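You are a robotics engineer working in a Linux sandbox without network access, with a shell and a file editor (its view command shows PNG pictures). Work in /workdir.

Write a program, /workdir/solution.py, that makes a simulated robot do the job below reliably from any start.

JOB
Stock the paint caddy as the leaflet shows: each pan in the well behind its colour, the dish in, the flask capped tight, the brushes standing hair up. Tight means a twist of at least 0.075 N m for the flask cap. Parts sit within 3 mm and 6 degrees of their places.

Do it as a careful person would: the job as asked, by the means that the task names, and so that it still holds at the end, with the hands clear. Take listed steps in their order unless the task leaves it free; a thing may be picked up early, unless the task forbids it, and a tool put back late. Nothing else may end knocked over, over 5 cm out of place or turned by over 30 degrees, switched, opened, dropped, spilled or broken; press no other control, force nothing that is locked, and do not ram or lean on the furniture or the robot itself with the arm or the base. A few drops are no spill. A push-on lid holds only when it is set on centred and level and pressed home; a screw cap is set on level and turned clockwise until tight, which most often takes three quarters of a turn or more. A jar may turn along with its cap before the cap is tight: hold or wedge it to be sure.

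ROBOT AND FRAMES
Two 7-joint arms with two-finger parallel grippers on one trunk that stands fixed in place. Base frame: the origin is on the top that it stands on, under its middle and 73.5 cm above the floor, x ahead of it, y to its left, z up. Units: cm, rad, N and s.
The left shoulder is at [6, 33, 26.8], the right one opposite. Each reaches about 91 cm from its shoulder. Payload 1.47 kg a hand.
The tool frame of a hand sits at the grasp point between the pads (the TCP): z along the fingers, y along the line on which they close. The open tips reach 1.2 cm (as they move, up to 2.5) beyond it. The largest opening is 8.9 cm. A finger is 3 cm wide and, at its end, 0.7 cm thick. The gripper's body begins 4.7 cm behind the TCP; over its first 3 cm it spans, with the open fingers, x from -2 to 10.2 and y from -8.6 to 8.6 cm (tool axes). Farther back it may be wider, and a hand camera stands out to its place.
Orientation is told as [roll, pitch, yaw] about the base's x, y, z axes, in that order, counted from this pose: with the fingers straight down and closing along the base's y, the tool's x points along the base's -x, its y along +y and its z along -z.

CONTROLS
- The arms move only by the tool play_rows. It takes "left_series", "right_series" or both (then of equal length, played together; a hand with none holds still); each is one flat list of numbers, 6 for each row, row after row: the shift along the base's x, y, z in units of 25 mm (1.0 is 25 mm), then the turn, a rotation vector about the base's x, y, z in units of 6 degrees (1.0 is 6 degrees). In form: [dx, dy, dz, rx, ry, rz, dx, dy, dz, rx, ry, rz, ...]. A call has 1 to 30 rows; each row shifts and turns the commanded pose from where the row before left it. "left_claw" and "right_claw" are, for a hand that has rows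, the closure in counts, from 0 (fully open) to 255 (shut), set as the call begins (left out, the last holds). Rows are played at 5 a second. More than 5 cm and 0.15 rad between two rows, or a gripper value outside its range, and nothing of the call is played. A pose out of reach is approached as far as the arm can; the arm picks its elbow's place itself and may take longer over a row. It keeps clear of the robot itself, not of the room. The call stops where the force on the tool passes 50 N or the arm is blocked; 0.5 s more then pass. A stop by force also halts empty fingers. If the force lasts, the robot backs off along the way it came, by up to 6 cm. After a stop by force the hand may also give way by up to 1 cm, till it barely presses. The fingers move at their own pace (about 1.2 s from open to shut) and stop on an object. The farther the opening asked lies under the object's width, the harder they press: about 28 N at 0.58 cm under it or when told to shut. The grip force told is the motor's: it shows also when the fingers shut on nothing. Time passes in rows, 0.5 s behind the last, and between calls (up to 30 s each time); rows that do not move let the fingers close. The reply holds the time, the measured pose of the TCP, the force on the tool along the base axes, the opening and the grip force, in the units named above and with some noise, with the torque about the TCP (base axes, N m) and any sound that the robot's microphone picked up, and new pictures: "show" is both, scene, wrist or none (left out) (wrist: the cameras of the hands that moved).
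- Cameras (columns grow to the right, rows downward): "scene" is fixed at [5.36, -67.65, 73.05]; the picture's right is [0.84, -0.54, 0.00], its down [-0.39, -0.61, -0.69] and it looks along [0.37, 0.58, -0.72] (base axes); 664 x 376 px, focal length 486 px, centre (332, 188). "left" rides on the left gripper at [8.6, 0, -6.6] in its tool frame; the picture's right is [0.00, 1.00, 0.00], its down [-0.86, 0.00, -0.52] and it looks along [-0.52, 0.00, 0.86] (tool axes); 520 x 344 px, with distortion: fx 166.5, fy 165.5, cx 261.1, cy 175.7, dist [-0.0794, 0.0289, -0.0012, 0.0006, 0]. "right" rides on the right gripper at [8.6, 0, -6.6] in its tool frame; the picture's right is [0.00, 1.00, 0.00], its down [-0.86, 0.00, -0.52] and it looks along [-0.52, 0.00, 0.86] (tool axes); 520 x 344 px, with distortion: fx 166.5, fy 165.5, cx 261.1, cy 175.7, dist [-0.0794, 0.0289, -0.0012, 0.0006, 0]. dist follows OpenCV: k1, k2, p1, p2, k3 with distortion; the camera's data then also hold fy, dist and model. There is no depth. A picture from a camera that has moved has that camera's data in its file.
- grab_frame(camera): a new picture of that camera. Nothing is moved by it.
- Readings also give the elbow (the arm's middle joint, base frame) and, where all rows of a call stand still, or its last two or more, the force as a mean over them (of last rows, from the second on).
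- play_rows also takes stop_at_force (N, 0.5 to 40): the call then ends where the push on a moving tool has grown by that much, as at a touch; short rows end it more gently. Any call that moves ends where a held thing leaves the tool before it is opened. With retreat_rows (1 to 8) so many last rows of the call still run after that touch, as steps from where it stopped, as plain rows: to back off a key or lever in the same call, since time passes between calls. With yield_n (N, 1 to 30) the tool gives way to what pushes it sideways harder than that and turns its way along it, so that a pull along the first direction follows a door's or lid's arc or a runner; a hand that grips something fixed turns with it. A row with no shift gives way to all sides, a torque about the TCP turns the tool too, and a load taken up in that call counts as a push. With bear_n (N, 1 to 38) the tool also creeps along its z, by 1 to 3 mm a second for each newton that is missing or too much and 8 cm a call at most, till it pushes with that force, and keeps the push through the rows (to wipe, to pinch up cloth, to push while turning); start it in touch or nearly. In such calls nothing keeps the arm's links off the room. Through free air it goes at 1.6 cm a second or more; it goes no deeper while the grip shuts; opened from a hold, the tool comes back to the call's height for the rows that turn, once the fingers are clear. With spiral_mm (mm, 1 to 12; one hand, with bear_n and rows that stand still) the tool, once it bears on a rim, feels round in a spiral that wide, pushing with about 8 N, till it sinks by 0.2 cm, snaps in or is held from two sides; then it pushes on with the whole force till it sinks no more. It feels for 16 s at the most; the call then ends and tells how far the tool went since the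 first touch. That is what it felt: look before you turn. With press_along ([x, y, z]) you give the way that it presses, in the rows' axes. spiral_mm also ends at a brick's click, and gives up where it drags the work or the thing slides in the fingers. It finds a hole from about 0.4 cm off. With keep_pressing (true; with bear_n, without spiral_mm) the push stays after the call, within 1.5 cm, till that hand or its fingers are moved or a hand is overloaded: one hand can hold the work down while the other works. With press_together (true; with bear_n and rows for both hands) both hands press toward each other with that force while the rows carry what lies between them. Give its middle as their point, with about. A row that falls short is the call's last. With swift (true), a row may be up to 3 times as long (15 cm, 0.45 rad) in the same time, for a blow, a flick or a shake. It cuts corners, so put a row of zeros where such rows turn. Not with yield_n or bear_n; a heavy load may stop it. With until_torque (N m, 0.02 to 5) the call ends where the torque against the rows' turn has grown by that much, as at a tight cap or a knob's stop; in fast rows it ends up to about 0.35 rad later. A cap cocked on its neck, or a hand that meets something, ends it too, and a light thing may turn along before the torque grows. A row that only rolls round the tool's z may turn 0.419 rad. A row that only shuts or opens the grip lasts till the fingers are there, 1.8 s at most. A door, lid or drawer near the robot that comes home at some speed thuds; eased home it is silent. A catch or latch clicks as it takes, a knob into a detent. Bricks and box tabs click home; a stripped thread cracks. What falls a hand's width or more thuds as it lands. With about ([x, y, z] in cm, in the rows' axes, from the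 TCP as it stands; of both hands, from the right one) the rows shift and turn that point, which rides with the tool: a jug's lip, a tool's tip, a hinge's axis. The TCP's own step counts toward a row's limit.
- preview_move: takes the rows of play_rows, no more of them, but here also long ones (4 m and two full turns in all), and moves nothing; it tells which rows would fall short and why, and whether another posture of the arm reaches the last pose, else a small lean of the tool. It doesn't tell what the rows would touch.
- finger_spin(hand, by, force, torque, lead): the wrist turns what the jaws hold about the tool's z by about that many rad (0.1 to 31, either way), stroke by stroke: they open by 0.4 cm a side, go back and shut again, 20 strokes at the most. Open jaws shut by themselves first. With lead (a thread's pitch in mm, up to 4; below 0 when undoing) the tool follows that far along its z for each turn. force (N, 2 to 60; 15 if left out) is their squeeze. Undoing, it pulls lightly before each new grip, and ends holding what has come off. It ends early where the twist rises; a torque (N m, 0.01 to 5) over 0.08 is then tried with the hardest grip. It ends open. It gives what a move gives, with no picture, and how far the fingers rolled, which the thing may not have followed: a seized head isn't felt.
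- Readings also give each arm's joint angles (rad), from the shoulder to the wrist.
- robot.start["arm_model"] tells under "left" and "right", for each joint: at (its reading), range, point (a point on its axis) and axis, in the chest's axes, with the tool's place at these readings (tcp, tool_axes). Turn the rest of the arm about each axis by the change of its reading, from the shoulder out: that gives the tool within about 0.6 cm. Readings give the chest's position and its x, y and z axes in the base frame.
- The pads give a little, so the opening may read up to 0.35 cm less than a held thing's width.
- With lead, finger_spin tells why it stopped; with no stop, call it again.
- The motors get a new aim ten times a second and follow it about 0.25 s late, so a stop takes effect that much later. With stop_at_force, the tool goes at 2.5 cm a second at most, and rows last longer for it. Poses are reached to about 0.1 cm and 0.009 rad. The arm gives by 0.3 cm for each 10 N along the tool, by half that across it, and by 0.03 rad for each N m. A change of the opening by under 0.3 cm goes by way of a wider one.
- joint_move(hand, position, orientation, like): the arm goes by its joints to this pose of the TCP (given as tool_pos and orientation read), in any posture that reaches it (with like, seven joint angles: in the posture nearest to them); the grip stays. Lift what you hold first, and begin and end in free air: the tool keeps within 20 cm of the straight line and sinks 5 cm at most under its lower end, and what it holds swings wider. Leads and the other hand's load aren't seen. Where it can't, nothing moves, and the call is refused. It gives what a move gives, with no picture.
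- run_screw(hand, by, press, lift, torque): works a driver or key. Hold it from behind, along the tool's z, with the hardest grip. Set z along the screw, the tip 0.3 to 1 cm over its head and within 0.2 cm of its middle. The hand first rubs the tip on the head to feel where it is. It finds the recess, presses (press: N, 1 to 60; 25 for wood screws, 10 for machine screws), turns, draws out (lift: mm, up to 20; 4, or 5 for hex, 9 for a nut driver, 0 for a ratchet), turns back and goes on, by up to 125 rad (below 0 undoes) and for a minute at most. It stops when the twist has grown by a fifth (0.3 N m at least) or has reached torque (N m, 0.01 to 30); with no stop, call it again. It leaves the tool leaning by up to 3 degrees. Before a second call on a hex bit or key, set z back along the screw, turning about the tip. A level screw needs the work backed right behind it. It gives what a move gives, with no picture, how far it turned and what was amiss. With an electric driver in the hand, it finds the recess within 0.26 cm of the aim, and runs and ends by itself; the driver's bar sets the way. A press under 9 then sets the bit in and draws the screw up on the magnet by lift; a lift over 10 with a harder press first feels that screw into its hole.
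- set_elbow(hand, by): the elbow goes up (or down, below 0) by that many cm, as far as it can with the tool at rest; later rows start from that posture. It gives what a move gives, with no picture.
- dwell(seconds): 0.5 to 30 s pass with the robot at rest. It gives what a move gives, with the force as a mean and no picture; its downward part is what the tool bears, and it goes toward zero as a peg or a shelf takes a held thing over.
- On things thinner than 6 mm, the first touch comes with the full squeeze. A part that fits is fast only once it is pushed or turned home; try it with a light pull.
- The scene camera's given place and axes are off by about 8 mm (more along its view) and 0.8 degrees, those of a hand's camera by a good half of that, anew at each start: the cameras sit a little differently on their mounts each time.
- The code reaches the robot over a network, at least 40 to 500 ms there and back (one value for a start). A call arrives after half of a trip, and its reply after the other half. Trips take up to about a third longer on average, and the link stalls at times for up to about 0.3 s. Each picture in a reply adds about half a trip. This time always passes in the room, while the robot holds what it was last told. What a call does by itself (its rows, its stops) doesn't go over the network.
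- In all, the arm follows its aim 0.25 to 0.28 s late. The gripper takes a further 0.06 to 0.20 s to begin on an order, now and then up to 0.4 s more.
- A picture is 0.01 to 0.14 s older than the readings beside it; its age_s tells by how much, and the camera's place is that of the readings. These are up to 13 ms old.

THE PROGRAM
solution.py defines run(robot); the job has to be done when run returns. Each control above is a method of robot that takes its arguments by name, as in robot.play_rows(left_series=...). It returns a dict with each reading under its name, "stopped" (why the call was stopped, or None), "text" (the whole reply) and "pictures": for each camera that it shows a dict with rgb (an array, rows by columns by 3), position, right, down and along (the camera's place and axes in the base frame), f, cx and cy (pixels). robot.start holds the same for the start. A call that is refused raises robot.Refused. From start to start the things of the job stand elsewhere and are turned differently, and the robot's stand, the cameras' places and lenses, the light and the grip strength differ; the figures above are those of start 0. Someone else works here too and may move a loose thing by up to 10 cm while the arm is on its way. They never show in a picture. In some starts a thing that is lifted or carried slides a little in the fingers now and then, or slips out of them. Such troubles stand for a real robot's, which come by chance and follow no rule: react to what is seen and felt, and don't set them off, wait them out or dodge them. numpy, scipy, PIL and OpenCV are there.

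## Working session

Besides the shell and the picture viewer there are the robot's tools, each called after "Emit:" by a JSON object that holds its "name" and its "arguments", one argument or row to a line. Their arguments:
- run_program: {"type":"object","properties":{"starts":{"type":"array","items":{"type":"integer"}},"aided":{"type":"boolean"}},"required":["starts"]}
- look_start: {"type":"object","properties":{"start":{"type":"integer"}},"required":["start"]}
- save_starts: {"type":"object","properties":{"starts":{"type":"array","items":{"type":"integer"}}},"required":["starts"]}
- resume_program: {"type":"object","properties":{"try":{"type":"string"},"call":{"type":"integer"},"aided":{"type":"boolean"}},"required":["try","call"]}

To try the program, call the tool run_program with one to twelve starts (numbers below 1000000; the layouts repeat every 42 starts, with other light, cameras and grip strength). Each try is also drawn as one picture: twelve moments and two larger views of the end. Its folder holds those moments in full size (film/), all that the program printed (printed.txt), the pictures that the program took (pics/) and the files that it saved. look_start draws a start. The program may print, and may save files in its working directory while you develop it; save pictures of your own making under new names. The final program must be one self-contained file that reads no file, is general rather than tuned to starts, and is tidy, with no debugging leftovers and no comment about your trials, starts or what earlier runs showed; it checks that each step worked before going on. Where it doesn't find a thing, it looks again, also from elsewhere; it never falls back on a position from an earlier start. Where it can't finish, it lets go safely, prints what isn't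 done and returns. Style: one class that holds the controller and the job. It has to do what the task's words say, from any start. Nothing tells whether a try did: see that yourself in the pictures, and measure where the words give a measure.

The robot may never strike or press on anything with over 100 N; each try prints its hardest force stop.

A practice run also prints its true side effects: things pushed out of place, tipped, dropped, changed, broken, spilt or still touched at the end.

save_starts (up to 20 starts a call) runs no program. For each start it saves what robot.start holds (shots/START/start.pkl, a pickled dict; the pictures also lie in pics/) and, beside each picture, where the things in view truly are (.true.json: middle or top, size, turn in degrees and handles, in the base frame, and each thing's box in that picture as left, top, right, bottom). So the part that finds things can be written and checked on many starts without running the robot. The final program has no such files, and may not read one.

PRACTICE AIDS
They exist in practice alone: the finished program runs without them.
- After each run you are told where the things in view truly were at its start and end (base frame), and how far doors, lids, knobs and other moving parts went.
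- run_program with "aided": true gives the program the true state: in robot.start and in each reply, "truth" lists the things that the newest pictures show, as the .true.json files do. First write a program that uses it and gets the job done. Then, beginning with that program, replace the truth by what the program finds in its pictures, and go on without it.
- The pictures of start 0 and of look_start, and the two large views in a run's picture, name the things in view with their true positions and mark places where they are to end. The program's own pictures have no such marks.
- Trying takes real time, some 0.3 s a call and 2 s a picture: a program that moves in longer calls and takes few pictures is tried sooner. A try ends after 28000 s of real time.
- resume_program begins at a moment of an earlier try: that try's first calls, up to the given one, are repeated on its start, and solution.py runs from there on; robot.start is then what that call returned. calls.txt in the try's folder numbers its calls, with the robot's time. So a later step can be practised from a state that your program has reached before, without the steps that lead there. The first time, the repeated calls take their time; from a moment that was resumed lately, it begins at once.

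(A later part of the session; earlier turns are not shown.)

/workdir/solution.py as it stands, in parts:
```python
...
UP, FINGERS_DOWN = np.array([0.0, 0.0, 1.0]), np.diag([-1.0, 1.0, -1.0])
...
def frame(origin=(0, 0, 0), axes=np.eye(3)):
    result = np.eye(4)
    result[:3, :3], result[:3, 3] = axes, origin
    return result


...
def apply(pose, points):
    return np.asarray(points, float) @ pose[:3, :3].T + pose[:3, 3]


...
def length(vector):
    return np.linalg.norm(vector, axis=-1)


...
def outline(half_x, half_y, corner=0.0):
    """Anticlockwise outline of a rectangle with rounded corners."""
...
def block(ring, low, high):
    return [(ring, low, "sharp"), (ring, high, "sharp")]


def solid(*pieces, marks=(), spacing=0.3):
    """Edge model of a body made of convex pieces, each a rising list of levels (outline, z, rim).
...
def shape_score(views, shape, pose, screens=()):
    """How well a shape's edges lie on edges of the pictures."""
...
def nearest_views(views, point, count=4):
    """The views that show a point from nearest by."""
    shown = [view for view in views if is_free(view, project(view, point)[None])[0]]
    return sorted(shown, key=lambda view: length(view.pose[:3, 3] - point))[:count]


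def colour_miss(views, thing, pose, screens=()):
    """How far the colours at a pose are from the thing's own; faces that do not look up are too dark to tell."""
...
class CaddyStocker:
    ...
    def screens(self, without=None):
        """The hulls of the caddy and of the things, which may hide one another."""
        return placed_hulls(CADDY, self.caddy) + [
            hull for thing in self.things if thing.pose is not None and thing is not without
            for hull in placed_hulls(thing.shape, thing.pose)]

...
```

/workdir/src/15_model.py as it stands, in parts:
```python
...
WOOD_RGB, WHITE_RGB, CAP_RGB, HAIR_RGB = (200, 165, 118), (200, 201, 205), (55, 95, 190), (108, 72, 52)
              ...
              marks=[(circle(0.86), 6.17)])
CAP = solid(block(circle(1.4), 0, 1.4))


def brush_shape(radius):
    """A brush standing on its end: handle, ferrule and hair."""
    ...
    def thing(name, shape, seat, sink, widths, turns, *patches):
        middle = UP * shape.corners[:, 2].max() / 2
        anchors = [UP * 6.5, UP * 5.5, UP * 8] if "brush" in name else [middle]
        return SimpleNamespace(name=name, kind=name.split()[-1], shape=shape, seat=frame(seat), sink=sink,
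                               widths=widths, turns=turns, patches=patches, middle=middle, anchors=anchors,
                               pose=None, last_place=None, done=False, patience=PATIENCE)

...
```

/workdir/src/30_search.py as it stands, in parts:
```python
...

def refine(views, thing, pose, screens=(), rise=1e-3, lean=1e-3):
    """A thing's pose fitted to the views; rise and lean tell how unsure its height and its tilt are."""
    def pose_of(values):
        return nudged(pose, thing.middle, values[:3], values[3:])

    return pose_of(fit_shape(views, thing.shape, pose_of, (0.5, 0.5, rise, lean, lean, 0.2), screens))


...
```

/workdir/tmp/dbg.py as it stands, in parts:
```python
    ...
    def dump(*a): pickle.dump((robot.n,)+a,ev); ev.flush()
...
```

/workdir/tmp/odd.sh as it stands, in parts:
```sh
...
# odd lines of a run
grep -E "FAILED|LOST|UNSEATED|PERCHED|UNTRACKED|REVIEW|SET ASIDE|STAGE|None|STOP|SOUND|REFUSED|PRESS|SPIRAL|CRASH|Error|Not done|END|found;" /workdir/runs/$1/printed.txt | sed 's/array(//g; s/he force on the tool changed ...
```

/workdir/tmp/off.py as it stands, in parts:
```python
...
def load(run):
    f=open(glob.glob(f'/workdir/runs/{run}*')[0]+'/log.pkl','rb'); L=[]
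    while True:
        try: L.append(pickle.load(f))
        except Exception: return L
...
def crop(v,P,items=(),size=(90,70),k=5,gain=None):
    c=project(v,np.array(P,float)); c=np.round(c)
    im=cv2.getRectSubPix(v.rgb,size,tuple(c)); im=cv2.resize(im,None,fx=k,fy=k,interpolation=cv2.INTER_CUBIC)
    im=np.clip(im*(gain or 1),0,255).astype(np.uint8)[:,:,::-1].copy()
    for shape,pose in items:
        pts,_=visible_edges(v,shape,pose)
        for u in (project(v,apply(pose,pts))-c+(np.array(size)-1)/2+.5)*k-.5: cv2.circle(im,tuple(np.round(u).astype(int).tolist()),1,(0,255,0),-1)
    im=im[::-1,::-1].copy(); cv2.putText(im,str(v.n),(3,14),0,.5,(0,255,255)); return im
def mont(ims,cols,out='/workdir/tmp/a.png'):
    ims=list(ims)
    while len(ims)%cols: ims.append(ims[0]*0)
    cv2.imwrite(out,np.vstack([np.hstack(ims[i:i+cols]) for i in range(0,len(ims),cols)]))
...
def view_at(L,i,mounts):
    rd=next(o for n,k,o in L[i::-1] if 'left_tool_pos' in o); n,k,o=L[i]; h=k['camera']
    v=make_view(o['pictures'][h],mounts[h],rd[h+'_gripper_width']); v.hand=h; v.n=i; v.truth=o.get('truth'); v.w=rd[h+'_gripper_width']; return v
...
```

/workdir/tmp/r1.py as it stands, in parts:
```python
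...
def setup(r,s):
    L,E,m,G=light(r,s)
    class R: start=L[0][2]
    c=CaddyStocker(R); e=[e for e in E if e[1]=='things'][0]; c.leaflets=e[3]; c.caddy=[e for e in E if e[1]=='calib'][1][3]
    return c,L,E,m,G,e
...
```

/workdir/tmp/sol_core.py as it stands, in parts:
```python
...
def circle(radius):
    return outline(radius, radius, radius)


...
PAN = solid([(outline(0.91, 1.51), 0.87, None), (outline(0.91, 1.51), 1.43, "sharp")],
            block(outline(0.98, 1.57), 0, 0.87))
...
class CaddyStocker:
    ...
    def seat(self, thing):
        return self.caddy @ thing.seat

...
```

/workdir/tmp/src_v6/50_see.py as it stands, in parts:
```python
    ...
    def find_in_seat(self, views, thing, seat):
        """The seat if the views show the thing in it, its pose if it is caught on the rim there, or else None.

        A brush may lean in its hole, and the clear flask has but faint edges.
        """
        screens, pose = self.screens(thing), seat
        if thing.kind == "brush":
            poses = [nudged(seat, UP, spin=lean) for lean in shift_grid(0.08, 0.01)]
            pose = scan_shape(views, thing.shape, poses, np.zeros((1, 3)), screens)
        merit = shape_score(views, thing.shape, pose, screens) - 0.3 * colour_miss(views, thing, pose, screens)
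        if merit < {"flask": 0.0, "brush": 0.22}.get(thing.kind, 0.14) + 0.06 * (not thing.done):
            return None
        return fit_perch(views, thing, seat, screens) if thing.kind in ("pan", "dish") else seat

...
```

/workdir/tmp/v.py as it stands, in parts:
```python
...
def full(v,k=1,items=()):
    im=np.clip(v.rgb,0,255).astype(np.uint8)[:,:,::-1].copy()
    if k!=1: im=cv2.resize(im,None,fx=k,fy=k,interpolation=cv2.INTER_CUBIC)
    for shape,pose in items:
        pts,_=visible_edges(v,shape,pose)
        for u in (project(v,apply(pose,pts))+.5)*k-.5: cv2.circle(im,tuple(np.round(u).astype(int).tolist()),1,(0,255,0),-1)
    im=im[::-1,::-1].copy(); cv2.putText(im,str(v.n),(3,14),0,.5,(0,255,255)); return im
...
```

```bash
cd /workdir; for s in 0 1 2 7 19; do echo "== $s"; grep -E "TIPPED|SEEN|no tip|PLAN|FAILED|LOST|SOUND|STOP|CRASH" runs/026_start$s/printed.txt | grep -v "lower FAILED" | sed 's/array(//g; s/np.False_/F/g; s/np.True_/T/g; s/he force on the tool changed by as muc.*//' | cut -c1-150; done
```

```text
== 0
[85 162s] TIPPED brown pan 3.2 [ 37.   -34.     4.2    1.07   0.97] [([35.8, -36.2, 1.0], -117.0, 90)]
[98 184s] SEEN brown pan [ 35.7  -36.17   0.92] [([35.8, -36.2, 1.0], -117.0, 90)]
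[115 228s] TIPPED teal pan 2.0 [ 34.   -20.5    4.2    1.07   1.02] [([32.9, -22.5, 1.6], 149.0, 90)]
[128 250s] SEEN teal pan [ 32.83 -22.42   1.63] [([32.9, -22.5, 1.6], 149.0, 90)]
[144 293s] TIPPED grey pan 3.2 [ 40.   -29.5    5.55   0.93   1.1 ] [([42.3, -26.7, 0.7], -14.0, 0)]
[157 315s] SEEN grey pan [ 42.33 -26.73   0.71] [([42.3, -26.7, 0.7], -14.0, 0)]
[173 360s] TIPPED blue pan 2.0 [ 38.5  -32.5    5.02   1.11   1.42] [([37.9, -34.8, 1.6], 171.0, 90)]
[186 382s] SEEN blue pan [ 37.85 -34.87   1.45] [([37.9, -34.8, 1.6], 171.0, 90)]
[186 382s] PLAN brown pan ('right', [29.69, -0.12,  2.75,  0.  ,  4.37]), 3.2, 4.6, ('STAGE', [ 31., -34.]))) dt 6.9
[202 427s] PLAN brown pan ('right', [26.54, -0.04,  3.24, -0.5 ,  3.24]), 3.2, 4.6, ('STAGE', [ 31., -34.]))) dt 23.1
[218 477s] PLAN brown pan ('right', [25.02, -0.04,  3.17,  0.  ,  1.61]), 3.2, 4.6, '') dt 0.6
[236 508s] PLAN teal pan ('right', [30.75,  0.42,  3.41,  0.9 ,  0.58]), 2.0, 3.4, ('STAGE', [ 31., -34.]))) dt 28.0
[253 569s] PLAN teal pan ('right', [25.04, -0.04,  3.17,  0.  ,  4.23]), 3.2, 4.6, '') dt 0.7
[270 594s] PLAN grey pan ('right', [36.89,  0.17,  3.17,  0.  ,  2.74]), 3.2, 4.6, '') dt 0.5
[288 620s] PLAN blue pan ('right', [32.2 ,  0.01,  3.23,  0.9 ,  1.41]), 2.0, 3.4, ('STAGE', [ 37., -34.]))) dt 24.4
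[305 678s] PLAN blue pan ('right', [30.96, -0.03,  3.18,  0.  ,  4.74]), 3.2, 4.6, '') dt 0.6
== 1
[68 94s] no tip orange pan
[86 152s] TIPPED black pan 2.0 [ 35.5  -20.5    4.2    1.07   1.  ] [([34.4, -22.4, 1.6], 147.0, 90)]
[99 172s] SEEN black pan [ 34.4  -22.44   1.57] [([34.4, -22.4, 1.6], 147.0, 90)]
[115 221s] TIPPED red pan 3.2 [ 41.5  -22.     5.98   1.27   1.7 ] [([40.7, -26.2, 1.6], 78.0, 90)]
[128 240s] SEEN red pan [ 40.75 -26.27   1.5 ] [([40.7, -26.2, 1.6], 78.0, 90)]
[148 298s] TIPPED purple pan 2.0 [ 43.   -20.5    4.86   1.07   1.33] [([42.4, -22.6, 1.6], -14.0, 90)]
[164 321s] SEEN purple pan [ 42.43 -22.69   1.5 ] [([42.4, -22.6, 1.6], -14.0, 90)]
[164 321s] PLAN orange pan ('right', [ 9.68,  0.91,  3.63, -0.5 ,  3.13]), 2.0, 5.0, '') dt 4.4
[183 371s] PLAN black pan ('right', [31.98,  0.4 ,  3.35,  0.9 ,  0.64]), 2.0, 3.4, ('STAGE', [ 35.5, -20.5]))) dt 31.7
[199 428s] PLAN black pan ('right', [32.05,  0.4 ,  3.17,  0.  ,  3.79]), 3.2, 4.6, '') dt 0.7
[224 460s] PLAN red pan ('right', [33.38,  0.22,  3.28,  0.9 ,  2.68]), 2.0, 3.4, ('STAGE', [ 35.5, -20.5]))) dt 24.6
[241 515s] PLAN red pan ('right', [32.07,  0.4 ,  3.17,  0.  ,  3.78]), 3.2, 4.6, '') dt 0.5
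[264 542s] PLAN purple pan ('right', [39.02,  0.32,  3.28,  0.9 ,  0.99]), 2.0, 3.4, ('STAGE', [ 44.5, -23.5]))) dt 24.5
[281 596s] PLAN purple pan ('right', [39.63,  0.24,  3.18,  0.  ,  3.95]), 3.2, 4.6, '') dt 0.6
== 2
[75 154s]   travel FAILED right [ 29.65 -23.18   6.04  -0.5    1.29] [ 29.6  -23.18   8.33  -0.5    1.29] None None
[75 154s]   pick FAILED w 4.66 [ 29.6  -23.18   8.33] None
[75 154s] no tip grey pan
[91 183s] TIPPED beige pan 2.0 [ 35.5  -17.5    4.2    1.07   1.08] [([34.5, -19.5, 1.6], 152.0, 90)]
[104 205s] SEEN beige pan [ 34.49 -19.59   1.48] [([34.5, -19.5, 1.6], 152.0, 90)]
[119 253s] TIPPED brown pan 3.2 [ 37.   -34.     4.33   0.95   1.37] [([36.1, -34.9, 0.7], 92.0, 180)]
[132 275s] SEEN brown pan [ 36.1  -34.94   0.72] [([36.1, -34.9, 0.7], 92.0, 180)]
[151 323s] TIPPED purple pan 2.0 [37.   -7.    5.47  1.22  1.7 ] [([37.7, -12.7, 0.7], -173.0, 0)]
[165 346s] SEEN purple pan [ 37.74 -12.77   0.71] [([37.7, -12.7, 0.7], -173.0, 0)]
[165 346s] PLAN grey pan ('right', [26.75,  0.45,  3.17,  0.  ,  0.83]), 3.2, 4.6, '') dt 0.6
[183 392s] PLAN beige pan ('right', [33.27,  0.48,  3.26,  0.9 ,  0.6 ]), 2.0, 3.4, ('STAGE', [37. , -5.5]))) dt 31.8
[199 453s] PLAN beige pan ('right', [41.43,  0.73,  3.17,  0.  ,  5.56]), 3.2, 4.6, '') dt 0.6
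[216 480s] PLAN brown pan ('right', [30.04, -0.01,  2.59,  1.07,  1.61]), 3.2, 4.6, ('STAGE', [ 37., -34.]))) dt 42.7
[233 543s] PLAN brown pan ('left', [73.22, -1.15,  3.24, -0.5 ,  1.16]), 3.2, 4.6, ('STAGE', [ 37., -34.]))) dt 19.7
[252 607s] PLAN brown pan ('right', [45.64,  0.78,  3.17,  0.  ,  3.41]), 3.2, 4.6, '') dt 0.6
[272 640s] PLAN purple pan ('right', [37.63,  0.57,  3.17,  0.  ,  5.82]), 3.2, 4.6, '') dt 0.6
== 7
[86 198s] TIPPED teal pan 3.2 [ 44.5  -16.     4.2    1.07   1.42] [([44.6, -18.0, 1.0], 92.0, 90)]
[99 223s] SEEN teal pan [ 44.57 -18.13   0.81] [([44.6, -18.0, 1.0], 92.0, 90)]
[115 268s] TIPPED beige pan 2.0 [ 32.5  -34.     4.2    1.07   0.56] [([30.5, -35.1, 1.6], 123.0, 90)]
[128 295s] SEEN beige pan [ 30.49 -35.15   1.65] [([30.5, -35.1, 1.6], 123.0, 90)]
[144 337s] TIPPED blue pan 3.2 [ 34.   -32.5    5.54   1.45   1.02] [([36.3, -30.9, 0.7], -178.0, 0)]
[157 363s] SEEN blue pan [ 36.32 -30.95   0.72] [([36.3, -30.9, 0.7], -178.0, 0)]
[174 413s] TIPPED green pan 2.0 [ 44.5  -26.5    5.23   1.26   1.97] [([46.8, -32.1, 0.7], -157.0, 0)]
[187 438s] SEEN green pan [ 46.73 -32.15   0.71] [([46.8, -32.1, 0.7], -157.0, 0)]
[187 438s] PLAN teal pan ('right', [41.43,  0.41,  2.89,  0.9 ,  1.53]), 3.2, 4.6, ('STAGE', [ 44.5, -25. ]))) dt 21.5
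[203 501s] PLAN teal pan ('right', [39.31,  0.2 ,  3.17,  0.  ,  2.42]), 3.2, 4.6, '') dt 0.6
[221 533s] PLAN beige pan ('right', [26.35, -0.04,  3.43,  0.9 ,  0.62]), 2.0, 3.4, ('STAGE', [ 44.5, -25. ]))) dt 33.6
[238 601s] PLAN beige pan ('right', [39.34,  0.21,  3.18,  0.  ,  3.98]), 3.2, 4.6, '') dt 0.7
[256 634s] PLAN blue pan ('right', [30.22,  0.09,  3.21,  0.  ,  1.81]), 2.0, 4.2, '') dt 2.5
[280 677s] PLAN green pan ('right', [40.74,  0.02,  3.17,  0.  ,  0.37]), 3.2, 4.6, '') dt 0.6
== 19
[85 162s] TIPPED green pan 3.2 [ 38.5  -31.     4.2    1.07   1.06] [([38.1, -33.0, 1.0], -83.0, 90)]
[98 183s] SEEN green pan [ 38.07 -33.05   0.8 ] [([38.1, -33.0, 1.0], -83.0, 90)]
[114 224s] TIPPED grey pan 2.0 [38.5  -2.5   4.2   1.07  3.35] [([40.7, -2.0, 1.6], -78.0, 90)]
[127 246s] SEEN grey pan [40.81 -1.99  1.53] [([40.7, -2.0, 1.6], -78.0, 90)]
[142 290s] TIPPED purple pan 3.2 [ 44.5  -29.5    5.58   0.88   1.09] [([43.3, -31.8, 1.0], -20.0, 90)]
[155 311s] SEEN purple pan [ 43.34 -31.9    0.93] [([43.3, -31.8, 1.0], -20.0, 90)]
[168 352s]   travel FAILED right [ 38.5  -17.5    5.54   1.42   1.05] [ 38.49 -17.47   5.95   1.41   1.05] stopped in row 7 (right hand): t
[175 362s] TIPPED black pan 2.0 [ 38.5  -17.5    4.75   0.99   1.85] [([38.3, -16.6, 0.7], -164.0, 180)]
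[188 383s] SEEN black pan [ 38.37 -16.59   0.72] [([38.3, -16.6, 0.7], -164.0, 180)]
[188 383s] PLAN green pan ('right', [32.99,  0.03,  2.97, -0.3 ,  3.9 ]), 3.2, 4.6, ('STAGE', [ 35.5, -32.5]))) dt 17.0
[204 443s] PLAN green pan ('right', [29.48,  0.02,  3.17,  0.  ,  2.08]), 3.2, 4.6, '') dt 0.6
[222 472s] PLAN grey pan ('right', [44.69,  0.75,  3.31,  0.9 ,  2.61]), 2.0, 3.4, ('STAGE', [ 35.5, -32.5]))) dt 19.7
[238 522s] PLAN grey pan ('right', [29.54,  0.01,  3.17,  0.  ,  4.7 ]), 3.2, 4.6, '') dt 0.6
[255 547s] PLAN purple pan ('right', [36.38,  0.06,  2.8 ,  1.07,  2.19]), 3.2, 4.6, ('STAGE', [ 40., -31.]))) dt 18.3
   SOUND 269 ['heard: thud']
   STOP 269 play_rows stopped in row 4 (right hand): the held thing left the tool; the commanded pose is now the measured one
[269 596s]   travel FAILED right [ 39.48 -32.37   4.34   1.07  -1.93] [ 39.46 -32.37  15.47   1.07  -1.93] stopped in row 4 (right hand): the held thi
[269 596s]   put FAILED w 0.01 stopped in row 4 (right hand): the held thing left the tool; the commanded pose is now the measured one
[282 614s] PLAN purple pan ('right', [32.37, -0.07,  3.17,  0.  ,  1.14]), 3.2, 4.6, '') dt 0.7
   STOP 292 joint_move stopped (right hand): the held thing left the tool; the commanded pose is now the measured one
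[292 641s]   travel FAILED right [25.77 -3.49  7.67 -0.   -1.54] [ 34.03 -13.04  11.1   -0.    -2.81] stopped (right hand): the held thing left the to
[292 641s]   put FAILED w 0.0 stopped (right hand): the held thing left the tool; the commanded pose is now the measured one
[305 659s] PLAN purple pan ('right', [33.18,  0.17,  3.17,  0.  ,  1.74]), 3.2, 4.6, '') dt 0.6
[322 702s] PLAN black pan ('right', [36.01,  0.43,  2.61,  1.07,  4.56]), 2.0, 3.4, ('STAGE', [ 40., -31.]))) dt 35.9
[338 760s] PLAN black pan ('right', [32.1 ,  0.03,  3.35,  0.9 ,  3.64]), 2.0, 3.4, ('STAGE', [ 40., -31.]))) dt 21.6
[349 802s]   travel FAILED right [ 41.47 -31.85   4.56  -0.67  -3.67] [ 40.21 -32.09  23.99   0.9   -2.6 ] None it found no way there; nothing moved
[351 805s]   travel FAILED right [ 40.85 -29.53   4.56  -0.67  -2.09] [ 40.19 -32.11  24.01   0.9   -2.6 ] None it found no way there; nothing moved
[353 808s]   travel FAILED right [ 40.85 -32.47   4.56  -0.67  -4.19] [ 40.19 -32.12  24.01   0.9   -2.6 ] None it found no way there; nothing moved
[355 810s]   travel FAILED right [ 40.   -29.31   4.56  -0.67  -1.57] [ 40.18 -32.13  24.02   0.9   -2.6 ] None it found no way there; nothing moved
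[357 813s]   travel FAILED right [ 40.   -32.69   4.56  -0.67  -4.71] [ 40.18 -32.14  24.02   0.9   -2.6 ] None it found no way there; nothing moved
[359 816s]   travel FAILED right [ 39.15 -29.53   4.56  -0.67  -1.05] [ 40.21 -32.12  24.02   0.9   -2.6 ] None it found no way there; nothing moved
[361 818s]   travel FAILED right [ 39.15 -32.47   4.56  -0.67   1.05] [ 40.22 -32.11  24.02   0.9   -2.6 ] None it found no way there; nothing moved
[361 818s]   put FAILED w 2.03 None
[377 849s] PLAN black pan ('right', [34.31,  0.03,  3.34,  0.9 ,  3.67]), 2.0, 3.4, ('STAGE', [ 40., -31.]))) dt 18.4
[394 911s] PLAN black pan ('right', [34.07,  0.06,  3.18,  0.  ,  0.99]), 3.2, 4.6, '') dt 0.6
```

Emit:
{"name": "run_program", "arguments": {
  "starts": [194]
}}

```text
start 194: the program ran to its end; ended at 903 s after 474 calls; force stops 0; side effects: none; picture: runs/027_start194/film.png
truly, at the start (base frame, cm): paint caddy middle [27.4, -2.9, 1.4], turned -95.0 degrees; yellow paint pan middle [34.2, -26.8, 0.7], turned -89.0 degrees; orange paint pan middle [17.7, -22.4, 0.7], turned -79.0 degrees; red paint pan middle [41.2, -23.1, 0.7], turned -86.0 degrees; pink paint pan middle [26.9, -26.5, 0.7], turned -66.0 degrees; purple paint pan middle [39.9, -34.5, 0.7], turned -91.0 degrees; blue paint pan middle [14.5, -12.6, 0.7], turned -173.0 degrees; teal paint pan middle [29.1, -32.2, 0.7], turned -25.0 degrees; green paint pan middle [45.1, -29.7, 0.7], turned -85.0 degrees; beige paint pan middle [27.8, -19.9, 0.7], turned -87.0 degrees; brown paint pan middle [34.2, -31.1, 0.7], turned -89.0 degrees; grey paint pan middle [20.2, -27.9, 0.7], turned -76.0 degrees; black paint pan middle [33.4, -21.8, 0.7], turned -103.0 degrees; mixing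 dish middle [43.8, -15.3, 0.9], turned -69.0 degrees; square water flask middle [42.8, -3.7, 3.1], turned -98.0 degrees; thin red brush middle [34.9, 19.3, 1.7], turned -98.0 degrees
truly, at the end (base frame, cm): paint caddy middle [27.5, -2.9, 1.4], turned -96.0 degrees; yellow paint pan middle [30.2, 8.1, 2.9], turned 84.0 degrees; orange paint pan middle [29.9, 5.3, 2.9], turned -96.0 degrees; red paint pan middle [29.7, 2.5, 2.9], turned 84.0 degrees; pink paint pan middle [29.4, -0.2, 2.9], turned 84.0 degrees; purple paint pan middle [29.1, -3.0, 2.9], turned 84.0 degrees; blue paint pan middle [28.8, -5.8, 2.9], turned -96.0 degrees; teal paint pan middle [24.6, 8.6, 2.9], turned 84.0 degrees; green paint pan middle [24.4, 5.8, 2.9], turned 84.0 degrees; beige paint pan middle [24.1, 3.1, 2.9], turned -96.0 degrees; brown paint pan middle [23.8, 0.3, 2.9], turned -96.0 degrees; grey paint pan middle [23.5, -2.4, 2.9], turned 84.0 degrees; black paint pan middle [23.3, -5.2, 2.9], turned 84.0 degrees; mixing dish middle [23.1, -11.7, 3.1], turned -105.0 degrees; square water flask middle [30.6, -12.3, 4.3], turned 86.0 degrees; thin red brush middle [34.2, 7.0, 8.6], turned -80.0 degrees
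```

```bash
cd /workdir/tmp; sed -n '/^def light/,$p' v.py | head -30; grep -n "def light" -A12 *.py | head -30; cat > e5.py <<'EOF'
from r1 import *
c,L,E,m,G,e=setup('026','23'); ims=[]
idx=[g for g in G if 98<g<=110]; vs=[view_at(L,g,m) for g in idx]; t=next(t for t in c.things if t.name=='blue pan'); seat=c.seat(t)
for ov in (1,0): ims+=[crop(v,seat[:3,3],[(PAN,seat)]*ov,(60,50),6) for v in vs]
idx=[g for g in G if 85<g<=98]; vs=[view_at(L,g,m) for g in idx]
ims+=[crop(v,(32.9,-18.1,1.6),[],(60,50),6) for v in vs]
mont(ims,4)
EOF
python3 e5.py
```

```text
off.py:61:def light(r,s):
off.py-62-    L,d=loadrun(r,s); E=[]; f=open(d+'/ev.pkl','rb')
off.py-63-    while True:
off.py-64-        try: E.append(pickle.load(f))
off.py-65-        except Exception: break
off.py-66-    m={'left':np.zeros(6),'right':np.zeros(6)}
off.py-67-    for e in E:
off.py-68-        if e[1]=='calib': m[e[2]]=e[4]
off.py-69-    return L,E,m,[i for i,x in enumerate(L) if x[0]=='grab_frame']
```

View /workdir/tmp/a.png

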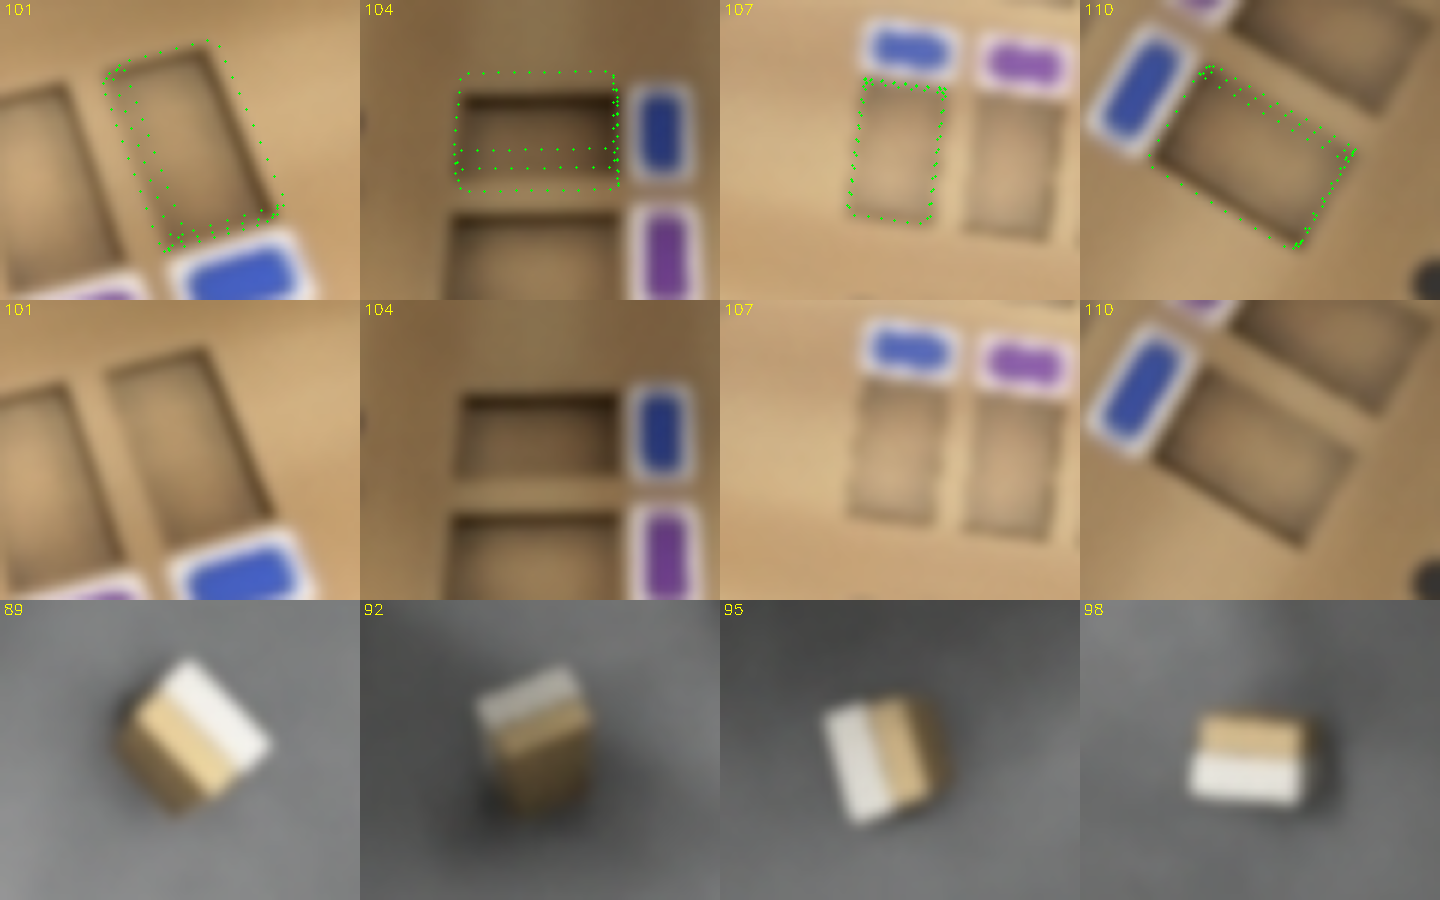

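```bash
cd /workdir/tmp; cp ../solution.py solution_run027.py; rm -rf src_v7; cp -r ../src src_v7; cat > e6.py <<'EOF'
"features of empty and filled wells"
from r1 import *
out=[]
RIM=solid(block(outline(1.05,1.65),0.55,0.6)); 
for a in sys.argv[2:]:
    r,s=a.split('_'); c,L,E,m,G,e=setup(r,s); cnt=0; pans=c.things[:12]; jobs=[]
    cal=[x for x in E if x[1]=='calib']
    for x in cal[:2]: jobs.append((x[3],[g for g in G if g<=x[0]][-4:],None,None))
    for i,ev in enumerate(E):
        end=next((x for x in E[i+1:] if x[1]=='state'),None)
        if end is None: break
        if ev[1]=='before' and ev[5] is not None and length((np.array(ev[5])-end[2][:3,3])[:2])<16:
            cnt+=1
            if cnt<=3: jobs.append((end[2],[g for g in G if ev[0]<g<=end[0]][:4],None,end[4]))
        elif ev[1]=='placed' and 'pan' in ev[2]: jobs.append((end[2],[ev[0]],ev[2],end[4]))
    for caddy,idx,name,st in jobs:
        c.caddy=caddy; vs=[view_at(L,g,m) for g in idx]; tru={t['name']:t for v in vs for t in v.truth or []}; full={}
        for t in pans:
            k=[x for n,x in tru.items() if n.endswith(t.name.replace(' pan',' paint pan'))]; seat=c.seat(t)
            full[t.name]=bool(length(np.array(k[0]['centre'])-apply(seat,t.middle))<.5) if k else bool(st and st[t.name][1] and r<'025')
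            t.pose=seat if full[t.name] else None; t.last_place=apply(seat,t.middle)
        for t in pans:
            if name and t.name!=name and (full[t.name] or length(t.last_place-next(x for x in pans if x.name==name).last_place)>3): continue
            near=nearest_views(vs,t.last_place); seat=c.seat(t); sc=c.screens(t)
            if len(near)<min(2,len(vs)): continue
            f=[shape_score(near,PAN,seat,sc),shape_score(near,RIM,seat,sc[1:]),shape_score(near,PAN,seat@frame(-.83*UP),sc[1:]),shape_score(near,PAN,seat@frame(-.4*UP),sc),
               colour_miss(near,t,seat,sc),colour_miss(near,pans[8],seat,sc),colour_miss(near,pans[9],seat,sc)]
            out.append((a,idx[0],len(near),name is not None,t.name,full[t.name],f))
    print(a,len(out),flush=True); pickle.dump(out,open(sys.argv[1],'wb'))
EOF
ls -d ../runs/02[1356]_* | sed 's/.*runs.//; s/start//' | tr '\n' ' ' > all.txt; set -- $(cat all.txt); echo $#; export OMP_NUM_THREADS=1 OPENBLAS_NUM_THREADS=1
(timeout 560 python3 e6.py f1.pkl $(echo $@ | tr ' ' '\n' | awk 'NR%2') > f1.txt 2>&1 &); timeout 560 python3 e6.py f2.pkl $(echo $@ | tr ' ' '\n' | awk 'NR%2==0') | tail -2; sleep 15; tail -2 f1.txt
```

```text
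31
026_19 930
026_23 993
026_2 978
026_7 1022
```

```bash
cd /workdir/tmp; cat > e7.py <<'EOF'
import pickle,numpy as np
np.set_printoptions(suppress=True,precision=2,linewidth=200)
R=pickle.load(open('f1.pkl','rb'))+pickle.load(open('f2.pkl','rb'))
F=np.array([r[6] for r in R]); full=np.array([r[5] for r in R]); one=np.array([r[3] for r in R]); n=np.array([r[2] for r in R])
wood=np.array([r[4] in('beige pan','brown pan') for r in R]); q=[0,.5,2,10,50,90,98,99.5,100]
for lab,sel in (('single',one),('multi',~one)):
    print('=====',lab,(sel&full).sum(),(sel&~full).sum())
    for name,v in (('pan',F[:,0]),('pan-rim',F[:,0]-F[:,1]),('pan-.5rim',F[:,0]-.5*F[:,1]),('pan-sunk',F[:,0]-F[:,2]),('pan-half',F[:,0]-F[:,3])):
        print(name); print('   full ',np.percentile(v[sel&full],q)); print('   fullw',np.percentile(v[sel&full&wood],q)); print('   empty',np.percentile(v[sel&~full],q))
    m=F[:,0]-.3*np.minimum(F[:,5],F[:,6]); print('empty passing now (0.2 / 0.14):',(m[sel&~full]>.2).sum(),(m[sel&~full]>.14).sum())
EOF
python3 e7.py
```

```text
===== single 267 251
pan
   full  [0.26 0.32 0.37 0.43 0.5  0.57 0.6  0.61 0.63]
   fullw [0.26 0.27 0.29 0.38 0.48 0.54 0.59 0.6  0.6 ]
   empty [-0.13 -0.09 -0.08  0.12  0.22  0.33  0.41  0.5   0.51]
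pan-rim
   full  [-0.07 -0.05 -0.01  0.09  0.17  0.25  0.3   0.35  0.37]
   fullw [-0.07 -0.04  0.03  0.08  0.15  0.25  0.33  0.36  0.37]
   empty [-0.69 -0.6  -0.55 -0.48 -0.39 -0.28 -0.16 -0.09 -0.06]
pan-.5rim
   full  [0.1  0.18 0.22 0.27 0.34 0.4  0.42 0.47 0.49]
   fullw [0.1  0.11 0.16 0.26 0.32 0.37 0.43 0.47 0.48]
   empty [-0.41 -0.32 -0.3  -0.18 -0.08  0.02  0.11  0.2   0.22]
pan-sunk
   full  [-0.06  0.03  0.12  0.2   0.3   0.38  0.46  0.48  0.53]
   fullw [0.12 0.12 0.13 0.21 0.29 0.38 0.41 0.41 0.41]
   empty [-0.32 -0.32 -0.26 -0.1   0.01  0.11  0.16  0.2   0.24]
pan-half
   full  [-0.05  0.01  0.03  0.08  0.16  0.3   0.36  0.41  0.44]
   fullw [0.07 0.07 0.09 0.13 0.18 0.28 0.32 0.34 0.35]
   empty [-0.24 -0.21 -0.17 -0.08  0.03  0.13  0.19  0.24  0.27]
empty passing now (0.2 / 0.14): 94 167
===== multi 505 992
pan
   full  [0.3  0.32 0.34 0.38 0.45 0.51 0.55 0.56 0.59]
   fullw [0.34 0.34 0.34 0.36 0.4  0.45 0.49 0.5  0.51]
   empty [-0.16 -0.06 -0.03  0.02  0.18  0.33  0.37  0.39  0.4 ]
pan-rim
   full  [-0.16 -0.15 -0.13 -0.09 -0.01  0.07  0.13  0.16  0.19]
   fullw [-0.16 -0.16 -0.16 -0.13 -0.03  0.08  0.12  0.15  0.15]
   empty [-0.74 -0.63 -0.61 -0.57 -0.42 -0.29 -0.23 -0.16 -0.08]
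pan-.5rim
   full  [0.1  0.1  0.12 0.15 0.22 0.28 0.33 0.36 0.37]
   fullw [0.1  0.1  0.1  0.12 0.18 0.25 0.29 0.32 0.33]
   empty [-0.45 -0.34 -0.32 -0.27 -0.12  0.01  0.06  0.08  0.16]
pan-sunk
   full  [-0.06 -0.04 -0.02  0.01  0.08  0.19  0.25  0.3   0.32]
   fullw [-0.06 -0.06 -0.04 -0.    0.08  0.16  0.22  0.25  0.26]
   empty [-0.37 -0.35 -0.31 -0.26 -0.1   0.    0.04  0.06  0.11]
pan-half
   full  [-0.08 -0.07 -0.06 -0.04  0.01  0.06  0.08  0.1   0.11]
   fullw [-0.07 -0.07 -0.06 -0.04  0.    0.05  0.08  0.1   0.11]
   empty [-0.27 -0.23 -0.22 -0.17 -0.07  0.03  0.07  0.1   0.12]
empty passing now (0.2 / 0.14): 290 483
```

```bash
cd /workdir; python3 - <<'EOF'
def sub(f,a,b):
    s=open(f).read(); assert s.count(a)==1,(f,a,s.count(a)); open(f,'w').write(s.replace(a,b))
f='src/15_model.py'
sub(f,'''CAP = solid(block(circle(1.4), 0, 1.4))
''','''CAP = solid(block(circle(1.4), 0, 1.4))
EMPTY_WELL = SimpleNamespace(shape=solid(block(outline(1.05, 1.65), 0, 0.6)),
                             patches=[([(*corner, 0.6) for corner in outline(0.4, 0.8)], WOOD_RGB, UP)])
''')
f='src/30_search.py'
sub(f,'''def refine(views, thing,''','''def likeness(views, thing, pose, screens):
    """How well the views show a thing at a pose, by its edges and its colours."""
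    return shape_score(views, thing.shape, pose, screens) - 0.3 * colour_miss(views, thing, pose, screens)


def refine(views, thing,''')
f='src/50_see.py'
sub(f,'''        A brush may lean in its hole, and the clear flask has but faint edges.
''','''        A brush may lean in its hole, the clear flask has but faint edges, and an empty well looks much like a pan.
''')
sub(f,'''        merit = shape_score(views, thing.shape, pose, screens) - 0.3 * colour_miss(views, thing, pose, screens)
        if merit < {"flask": 0.0, "brush": 0.22}.get(thing.kind, 0.14) + 0.06 * (not thing.done):
            return None
''','''        least = {"flask": 0.0, "brush": 0.22}.get(thing.kind, 0.14) + 0.06 * (not thing.done)
        if thing.kind == "pan":
            least = max(least, likeness(views, EMPTY_WELL, seat, screens) - 0.16)
        if likeness(views, thing, pose, screens) < least:
            return None
''')
EOF
./build.sh; cd tmp; python3 - <<'EOF'
s=open('e6.py').read()
a=s.index("            f=[shape_score"); b=s.index("            out.append")
s=s[:a]+"            f=[shape_score(near,PAN,seat,sc),shape_score(near,EMPTY_WELL.shape,seat,sc),colour_miss(near,EMPTY_WELL,seat,sc),colour_miss(near,t,seat,sc)]+[colour_miss(near,p,seat,sc) for p in pans]\n"+s[b:]
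open('e6.py','w').write(s)
EOF
set -- $(cat all.txt); export OMP_NUM_THREADS=1 OPENBLAS_NUM_THREADS=1
(timeout 560 python3 e6.py f1.pkl $(echo $@ | tr ' ' '\n' | awk 'NR%2') > f1.txt 2>&1 &); timeout 560 python3 e6.py f2.pkl $(echo $@ | tr ' ' '\n' | awk 'NR%2==0') | tail -1; sleep 15; tail -1 f1.txt
cat > e7.py <<'EOF'
import pickle,numpy as np
np.set_printoptions(suppress=True,precision=2,linewidth=200)
R=pickle.load(open('f1.pkl','rb'))+pickle.load(open('f2.pkl','rb'))
F=np.array([r[6] for r in R]); full=np.array([r[5] for r in R]); one=np.array([r[3] for r in R])
wood=np.array([r[4] in('beige pan','brown pan') for r in R]); q=[0,.5,2,10,50,90,98,99.5,100]
own=np.where(full,F[:,3],F[:,4:].min(1)); merit=F[:,0]-.3*own; v=merit-(F[:,1]-.3*F[:,2])
for lab,sel in (('single',one),('multi',~one)):
    print(lab); print('   full ',np.percentile(v[sel&full],q)); print('   fullw',np.percentile(v[sel&full&wood],q)); print('   empty',np.percentile(v[sel&~full&(merit>.14)],q))
for i in np.flatnonzero((full&(v<-.08))|(~full&(v>-.2)&(merit>.14))): print(R[i][:6],F[i,:4],round(own[i],2),round(v[i],2))
EOF
python3 e7.py
```

```text
026_23 993
026_7 1022
single
   full  [0.05 0.06 0.13 0.23 0.42 0.57 0.62 0.64 0.64]
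   fullw [0.05 0.06 0.08 0.15 0.26 0.36 0.46 0.48 0.49]
   empty [-0.5  -0.47 -0.46 -0.41 -0.3  -0.18 -0.05  0.08  0.09]
multi
   full  [-0.19 -0.16 -0.1  -0.03  0.13  0.35  0.47  0.54  0.63]
   fullw [-0.1  -0.1  -0.09 -0.08  0.01  0.1   0.16  0.22  0.24]
   empty [-0.55 -0.51 -0.5  -0.47 -0.39 -0.3  -0.24 -0.17 -0.12]
('021_132', 236, 1, True, 'yellow pan', False) [0.33 0.64 0.69 0.98] 0.31 -0.19
('021_137', 91, 1, True, 'purple pan', False) [0.41 0.6  0.14 0.79] 0.15 -0.19
('021_137', 170, 1, True, 'yellow pan', False) [0.31 0.61 0.77 1.  ] 0.35 -0.18
('021_137', 459, 4, False, 'orange pan', True) [0.41 0.44 0.13 0.36] 0.36 -0.1
('021_137', 459, 4, False, 'yellow pan', True) [0.41 0.41 0.22 0.48] 0.48 -0.09
('021_137', 459, 4, False, 'brown pan', True) [0.35 0.51 0.34 0.08] 0.08 -0.09
('021_140', 165, 1, True, 'yellow pan', False) [0.4  0.72 0.79 1.04] 0.37 -0.2
('021_143', 90, 1, True, 'purple pan', False) [0.49 0.62 0.13 0.79] 0.14 -0.13
('021_143', 211, 1, True, 'grey pan', False) [0.31 0.62 0.75 0.66] 0.28 -0.17
('021_143', 335, 4, False, 'orange pan', True) [0.41 0.47 0.14 0.34] 0.34 -0.12
('021_143', 468, 4, False, 'orange pan', True) [0.36 0.45 0.08 0.43] 0.43 -0.19
('021_143', 468, 4, False, 'yellow pan', True) [0.38 0.42 0.21 0.61] 0.61 -0.15
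('021_148', 483, 4, False, 'orange pan', True) [0.38 0.46 0.13 0.34] 0.34 -0.14
('023_150', 169, 1, True, 'yellow pan', False) [0.36 0.64 0.77 1.04] 0.37 -0.16
('023_150', 222, 1, True, 'brown pan', False) [0.35 0.62 0.68 0.38] 0.38 -0.18
('023_150', 432, 4, False, 'orange pan', True) [0.38 0.47 0.13 0.34] 0.34 -0.16
('023_150', 432, 4, False, 'brown pan', True) [0.4  0.55 0.32 0.1 ] 0.1 -0.08
('023_155', 168, 1, True, 'yellow pan', False) [0.35 0.63 0.8  0.97] 0.29 -0.13
('023_157', 449, 4, False, 'orange pan', True) [0.41 0.48 0.22 0.25] 0.25 -0.08
('023_157', 449, 4, False, 'brown pan', True) [0.36 0.52 0.32 0.12] 0.12 -0.1
('023_161', 204, 1, True, 'grey pan', False) [0.33 0.63 0.75 0.75] 0.34 -0.17
('023_161', 230, 1, True, 'brown pan', False) [0.34 0.66 0.73 0.31] 0.31 -0.19
('023_163', 206, 1, True, 'red pan', False) [0.31 0.66 0.86 0.96] 0.33 -0.19
('023_163', 516, 4, False, 'orange pan', True) [0.4  0.48 0.15 0.33] 0.33 -0.13
('023_163', 516, 4, False, 'brown pan', True) [0.4  0.56 0.33 0.09] 0.09 -0.09
('025_1', 191, 1, True, 'red pan', False) [0.35 0.6  0.55 0.68] 0.13 -0.12
('025_2', 305, 4, False, 'brown pan', True) [0.4  0.54 0.29 0.1 ] 0.1 -0.08
('025_7', 371, 1, True, 'green pan', False) [0.29 0.58 0.45 0.76] 0.16 -0.2
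('025_7', 404, 1, True, 'orange pan', False) [0.28 0.56 0.5  0.68] 0.18 -0.18
('026_7', 256, 1, True, 'brown pan', False) [0.29 0.57 0.43 0.16] 0.16 -0.19
('021_136', 265, 1, True, 'brown pan', False) [0.36 0.67 0.74 0.34] 0.34 -0.19
('021_136', 468, 4, False, 'brown pan', True) [0.38 0.54 0.35 0.1 ] 0.1 -0.09
('021_139', 167, 1, True, 'yellow pan', False) [0.33 0.67 0.76 0.95] 0.3 -0.2
('021_139', 427, 4, False, 'orange pan', True) [0.35 0.45 0.22 0.26] 0.26 -0.12
('021_142', 311, 4, False, 'grey pan', False) [0.32 0.48 0.19 0.51] 0.12 -0.14
('021_142', 311, 4, False, 'beige pan', False) [0.4  0.51 0.12 0.13] 0.13 -0.12
('021_142', 311, 4, False, 'green pan', False) [0.39 0.55 0.1  0.69] 0.12 -0.16
('021_142', 311, 4, False, 'teal pan', False) [0.38 0.55 0.08 1.19] 0.1 -0.18
('021_144', 421, 4, False, 'brown pan', True) [0.37 0.53 0.33 0.09] 0.09 -0.09
('023_142', 79, 4, False, 'black pan', False) [0.31 0.47 0.08 0.58] 0.1 -0.18
('023_142', 79, 4, False, 'grey pan', False) [0.3  0.49 0.07 0.47] 0.08 -0.19
('023_142', 203, 1, True, 'yellow pan', False) [0.5  0.66 0.54 0.85] 0.21 -0.06
('023_142', 263, 1, True, 'brown pan', False) [0.32 0.59 0.69 0.27] 0.27 -0.15
('023_142', 305, 1, True, 'green pan', False) [0.29 0.59 0.7  0.72] 0.3 -0.19
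('023_156', 146, 1, True, 'red pan', False) [0.29 0.58 0.77 0.91] 0.32 -0.16
('023_156', 181, 1, True, 'yellow pan', False) [0.37 0.58 0.32 0.7 ] 0.07 -0.13
('023_156', 235, 1, True, 'brown pan', False) [0.31 0.61 0.71 0.37] 0.32 -0.19
('023_156', 447, 4, False, 'brown pan', True) [0.35 0.51 0.31 0.1 ] 0.1 -0.1
('023_159', 444, 4, False, 'orange pan', True) [0.4  0.49 0.11 0.37] 0.37 -0.17
('023_159', 444, 4, False, 'yellow pan', True) [0.43 0.41 0.19 0.54] 0.54 -0.09
('023_162', 447, 4, False, 'orange pan', True) [0.36 0.43 0.1  0.37] 0.37 -0.15
('023_162', 447, 4, False, 'yellow pan', True) [0.39 0.4  0.22 0.5 ] 0.5 -0.09
('025_12', 231, 1, True, 'purple pan', False) [0.42 0.58 0.74 0.94] 0.11 0.02
('025_12', 322, 1, True, 'brown pan', False) [0.49 0.56 0.64 0.11] 0.11 0.09
('025_12', 339, 1, True, 'red pan', False) [0.31 0.58 0.62 0.83] 0.32 -0.18
('025_5', 228, 1, True, 'blue pan', False) [0.39 0.61 0.38 1.17] 0.18 -0.16
('025_5', 228, 1, True, 'pink pan', False) [0.51 0.57 0.61 0.5 ] 0.12 0.08
('025_5', 247, 1, True, 'red pan', False) [0.37 0.59 0.68 0.66] 0.12 -0.05
('026_19', 222, 1, True, 'beige pan', False) [0.34 0.6  0.47 0.59] 0.23 -0.19
```

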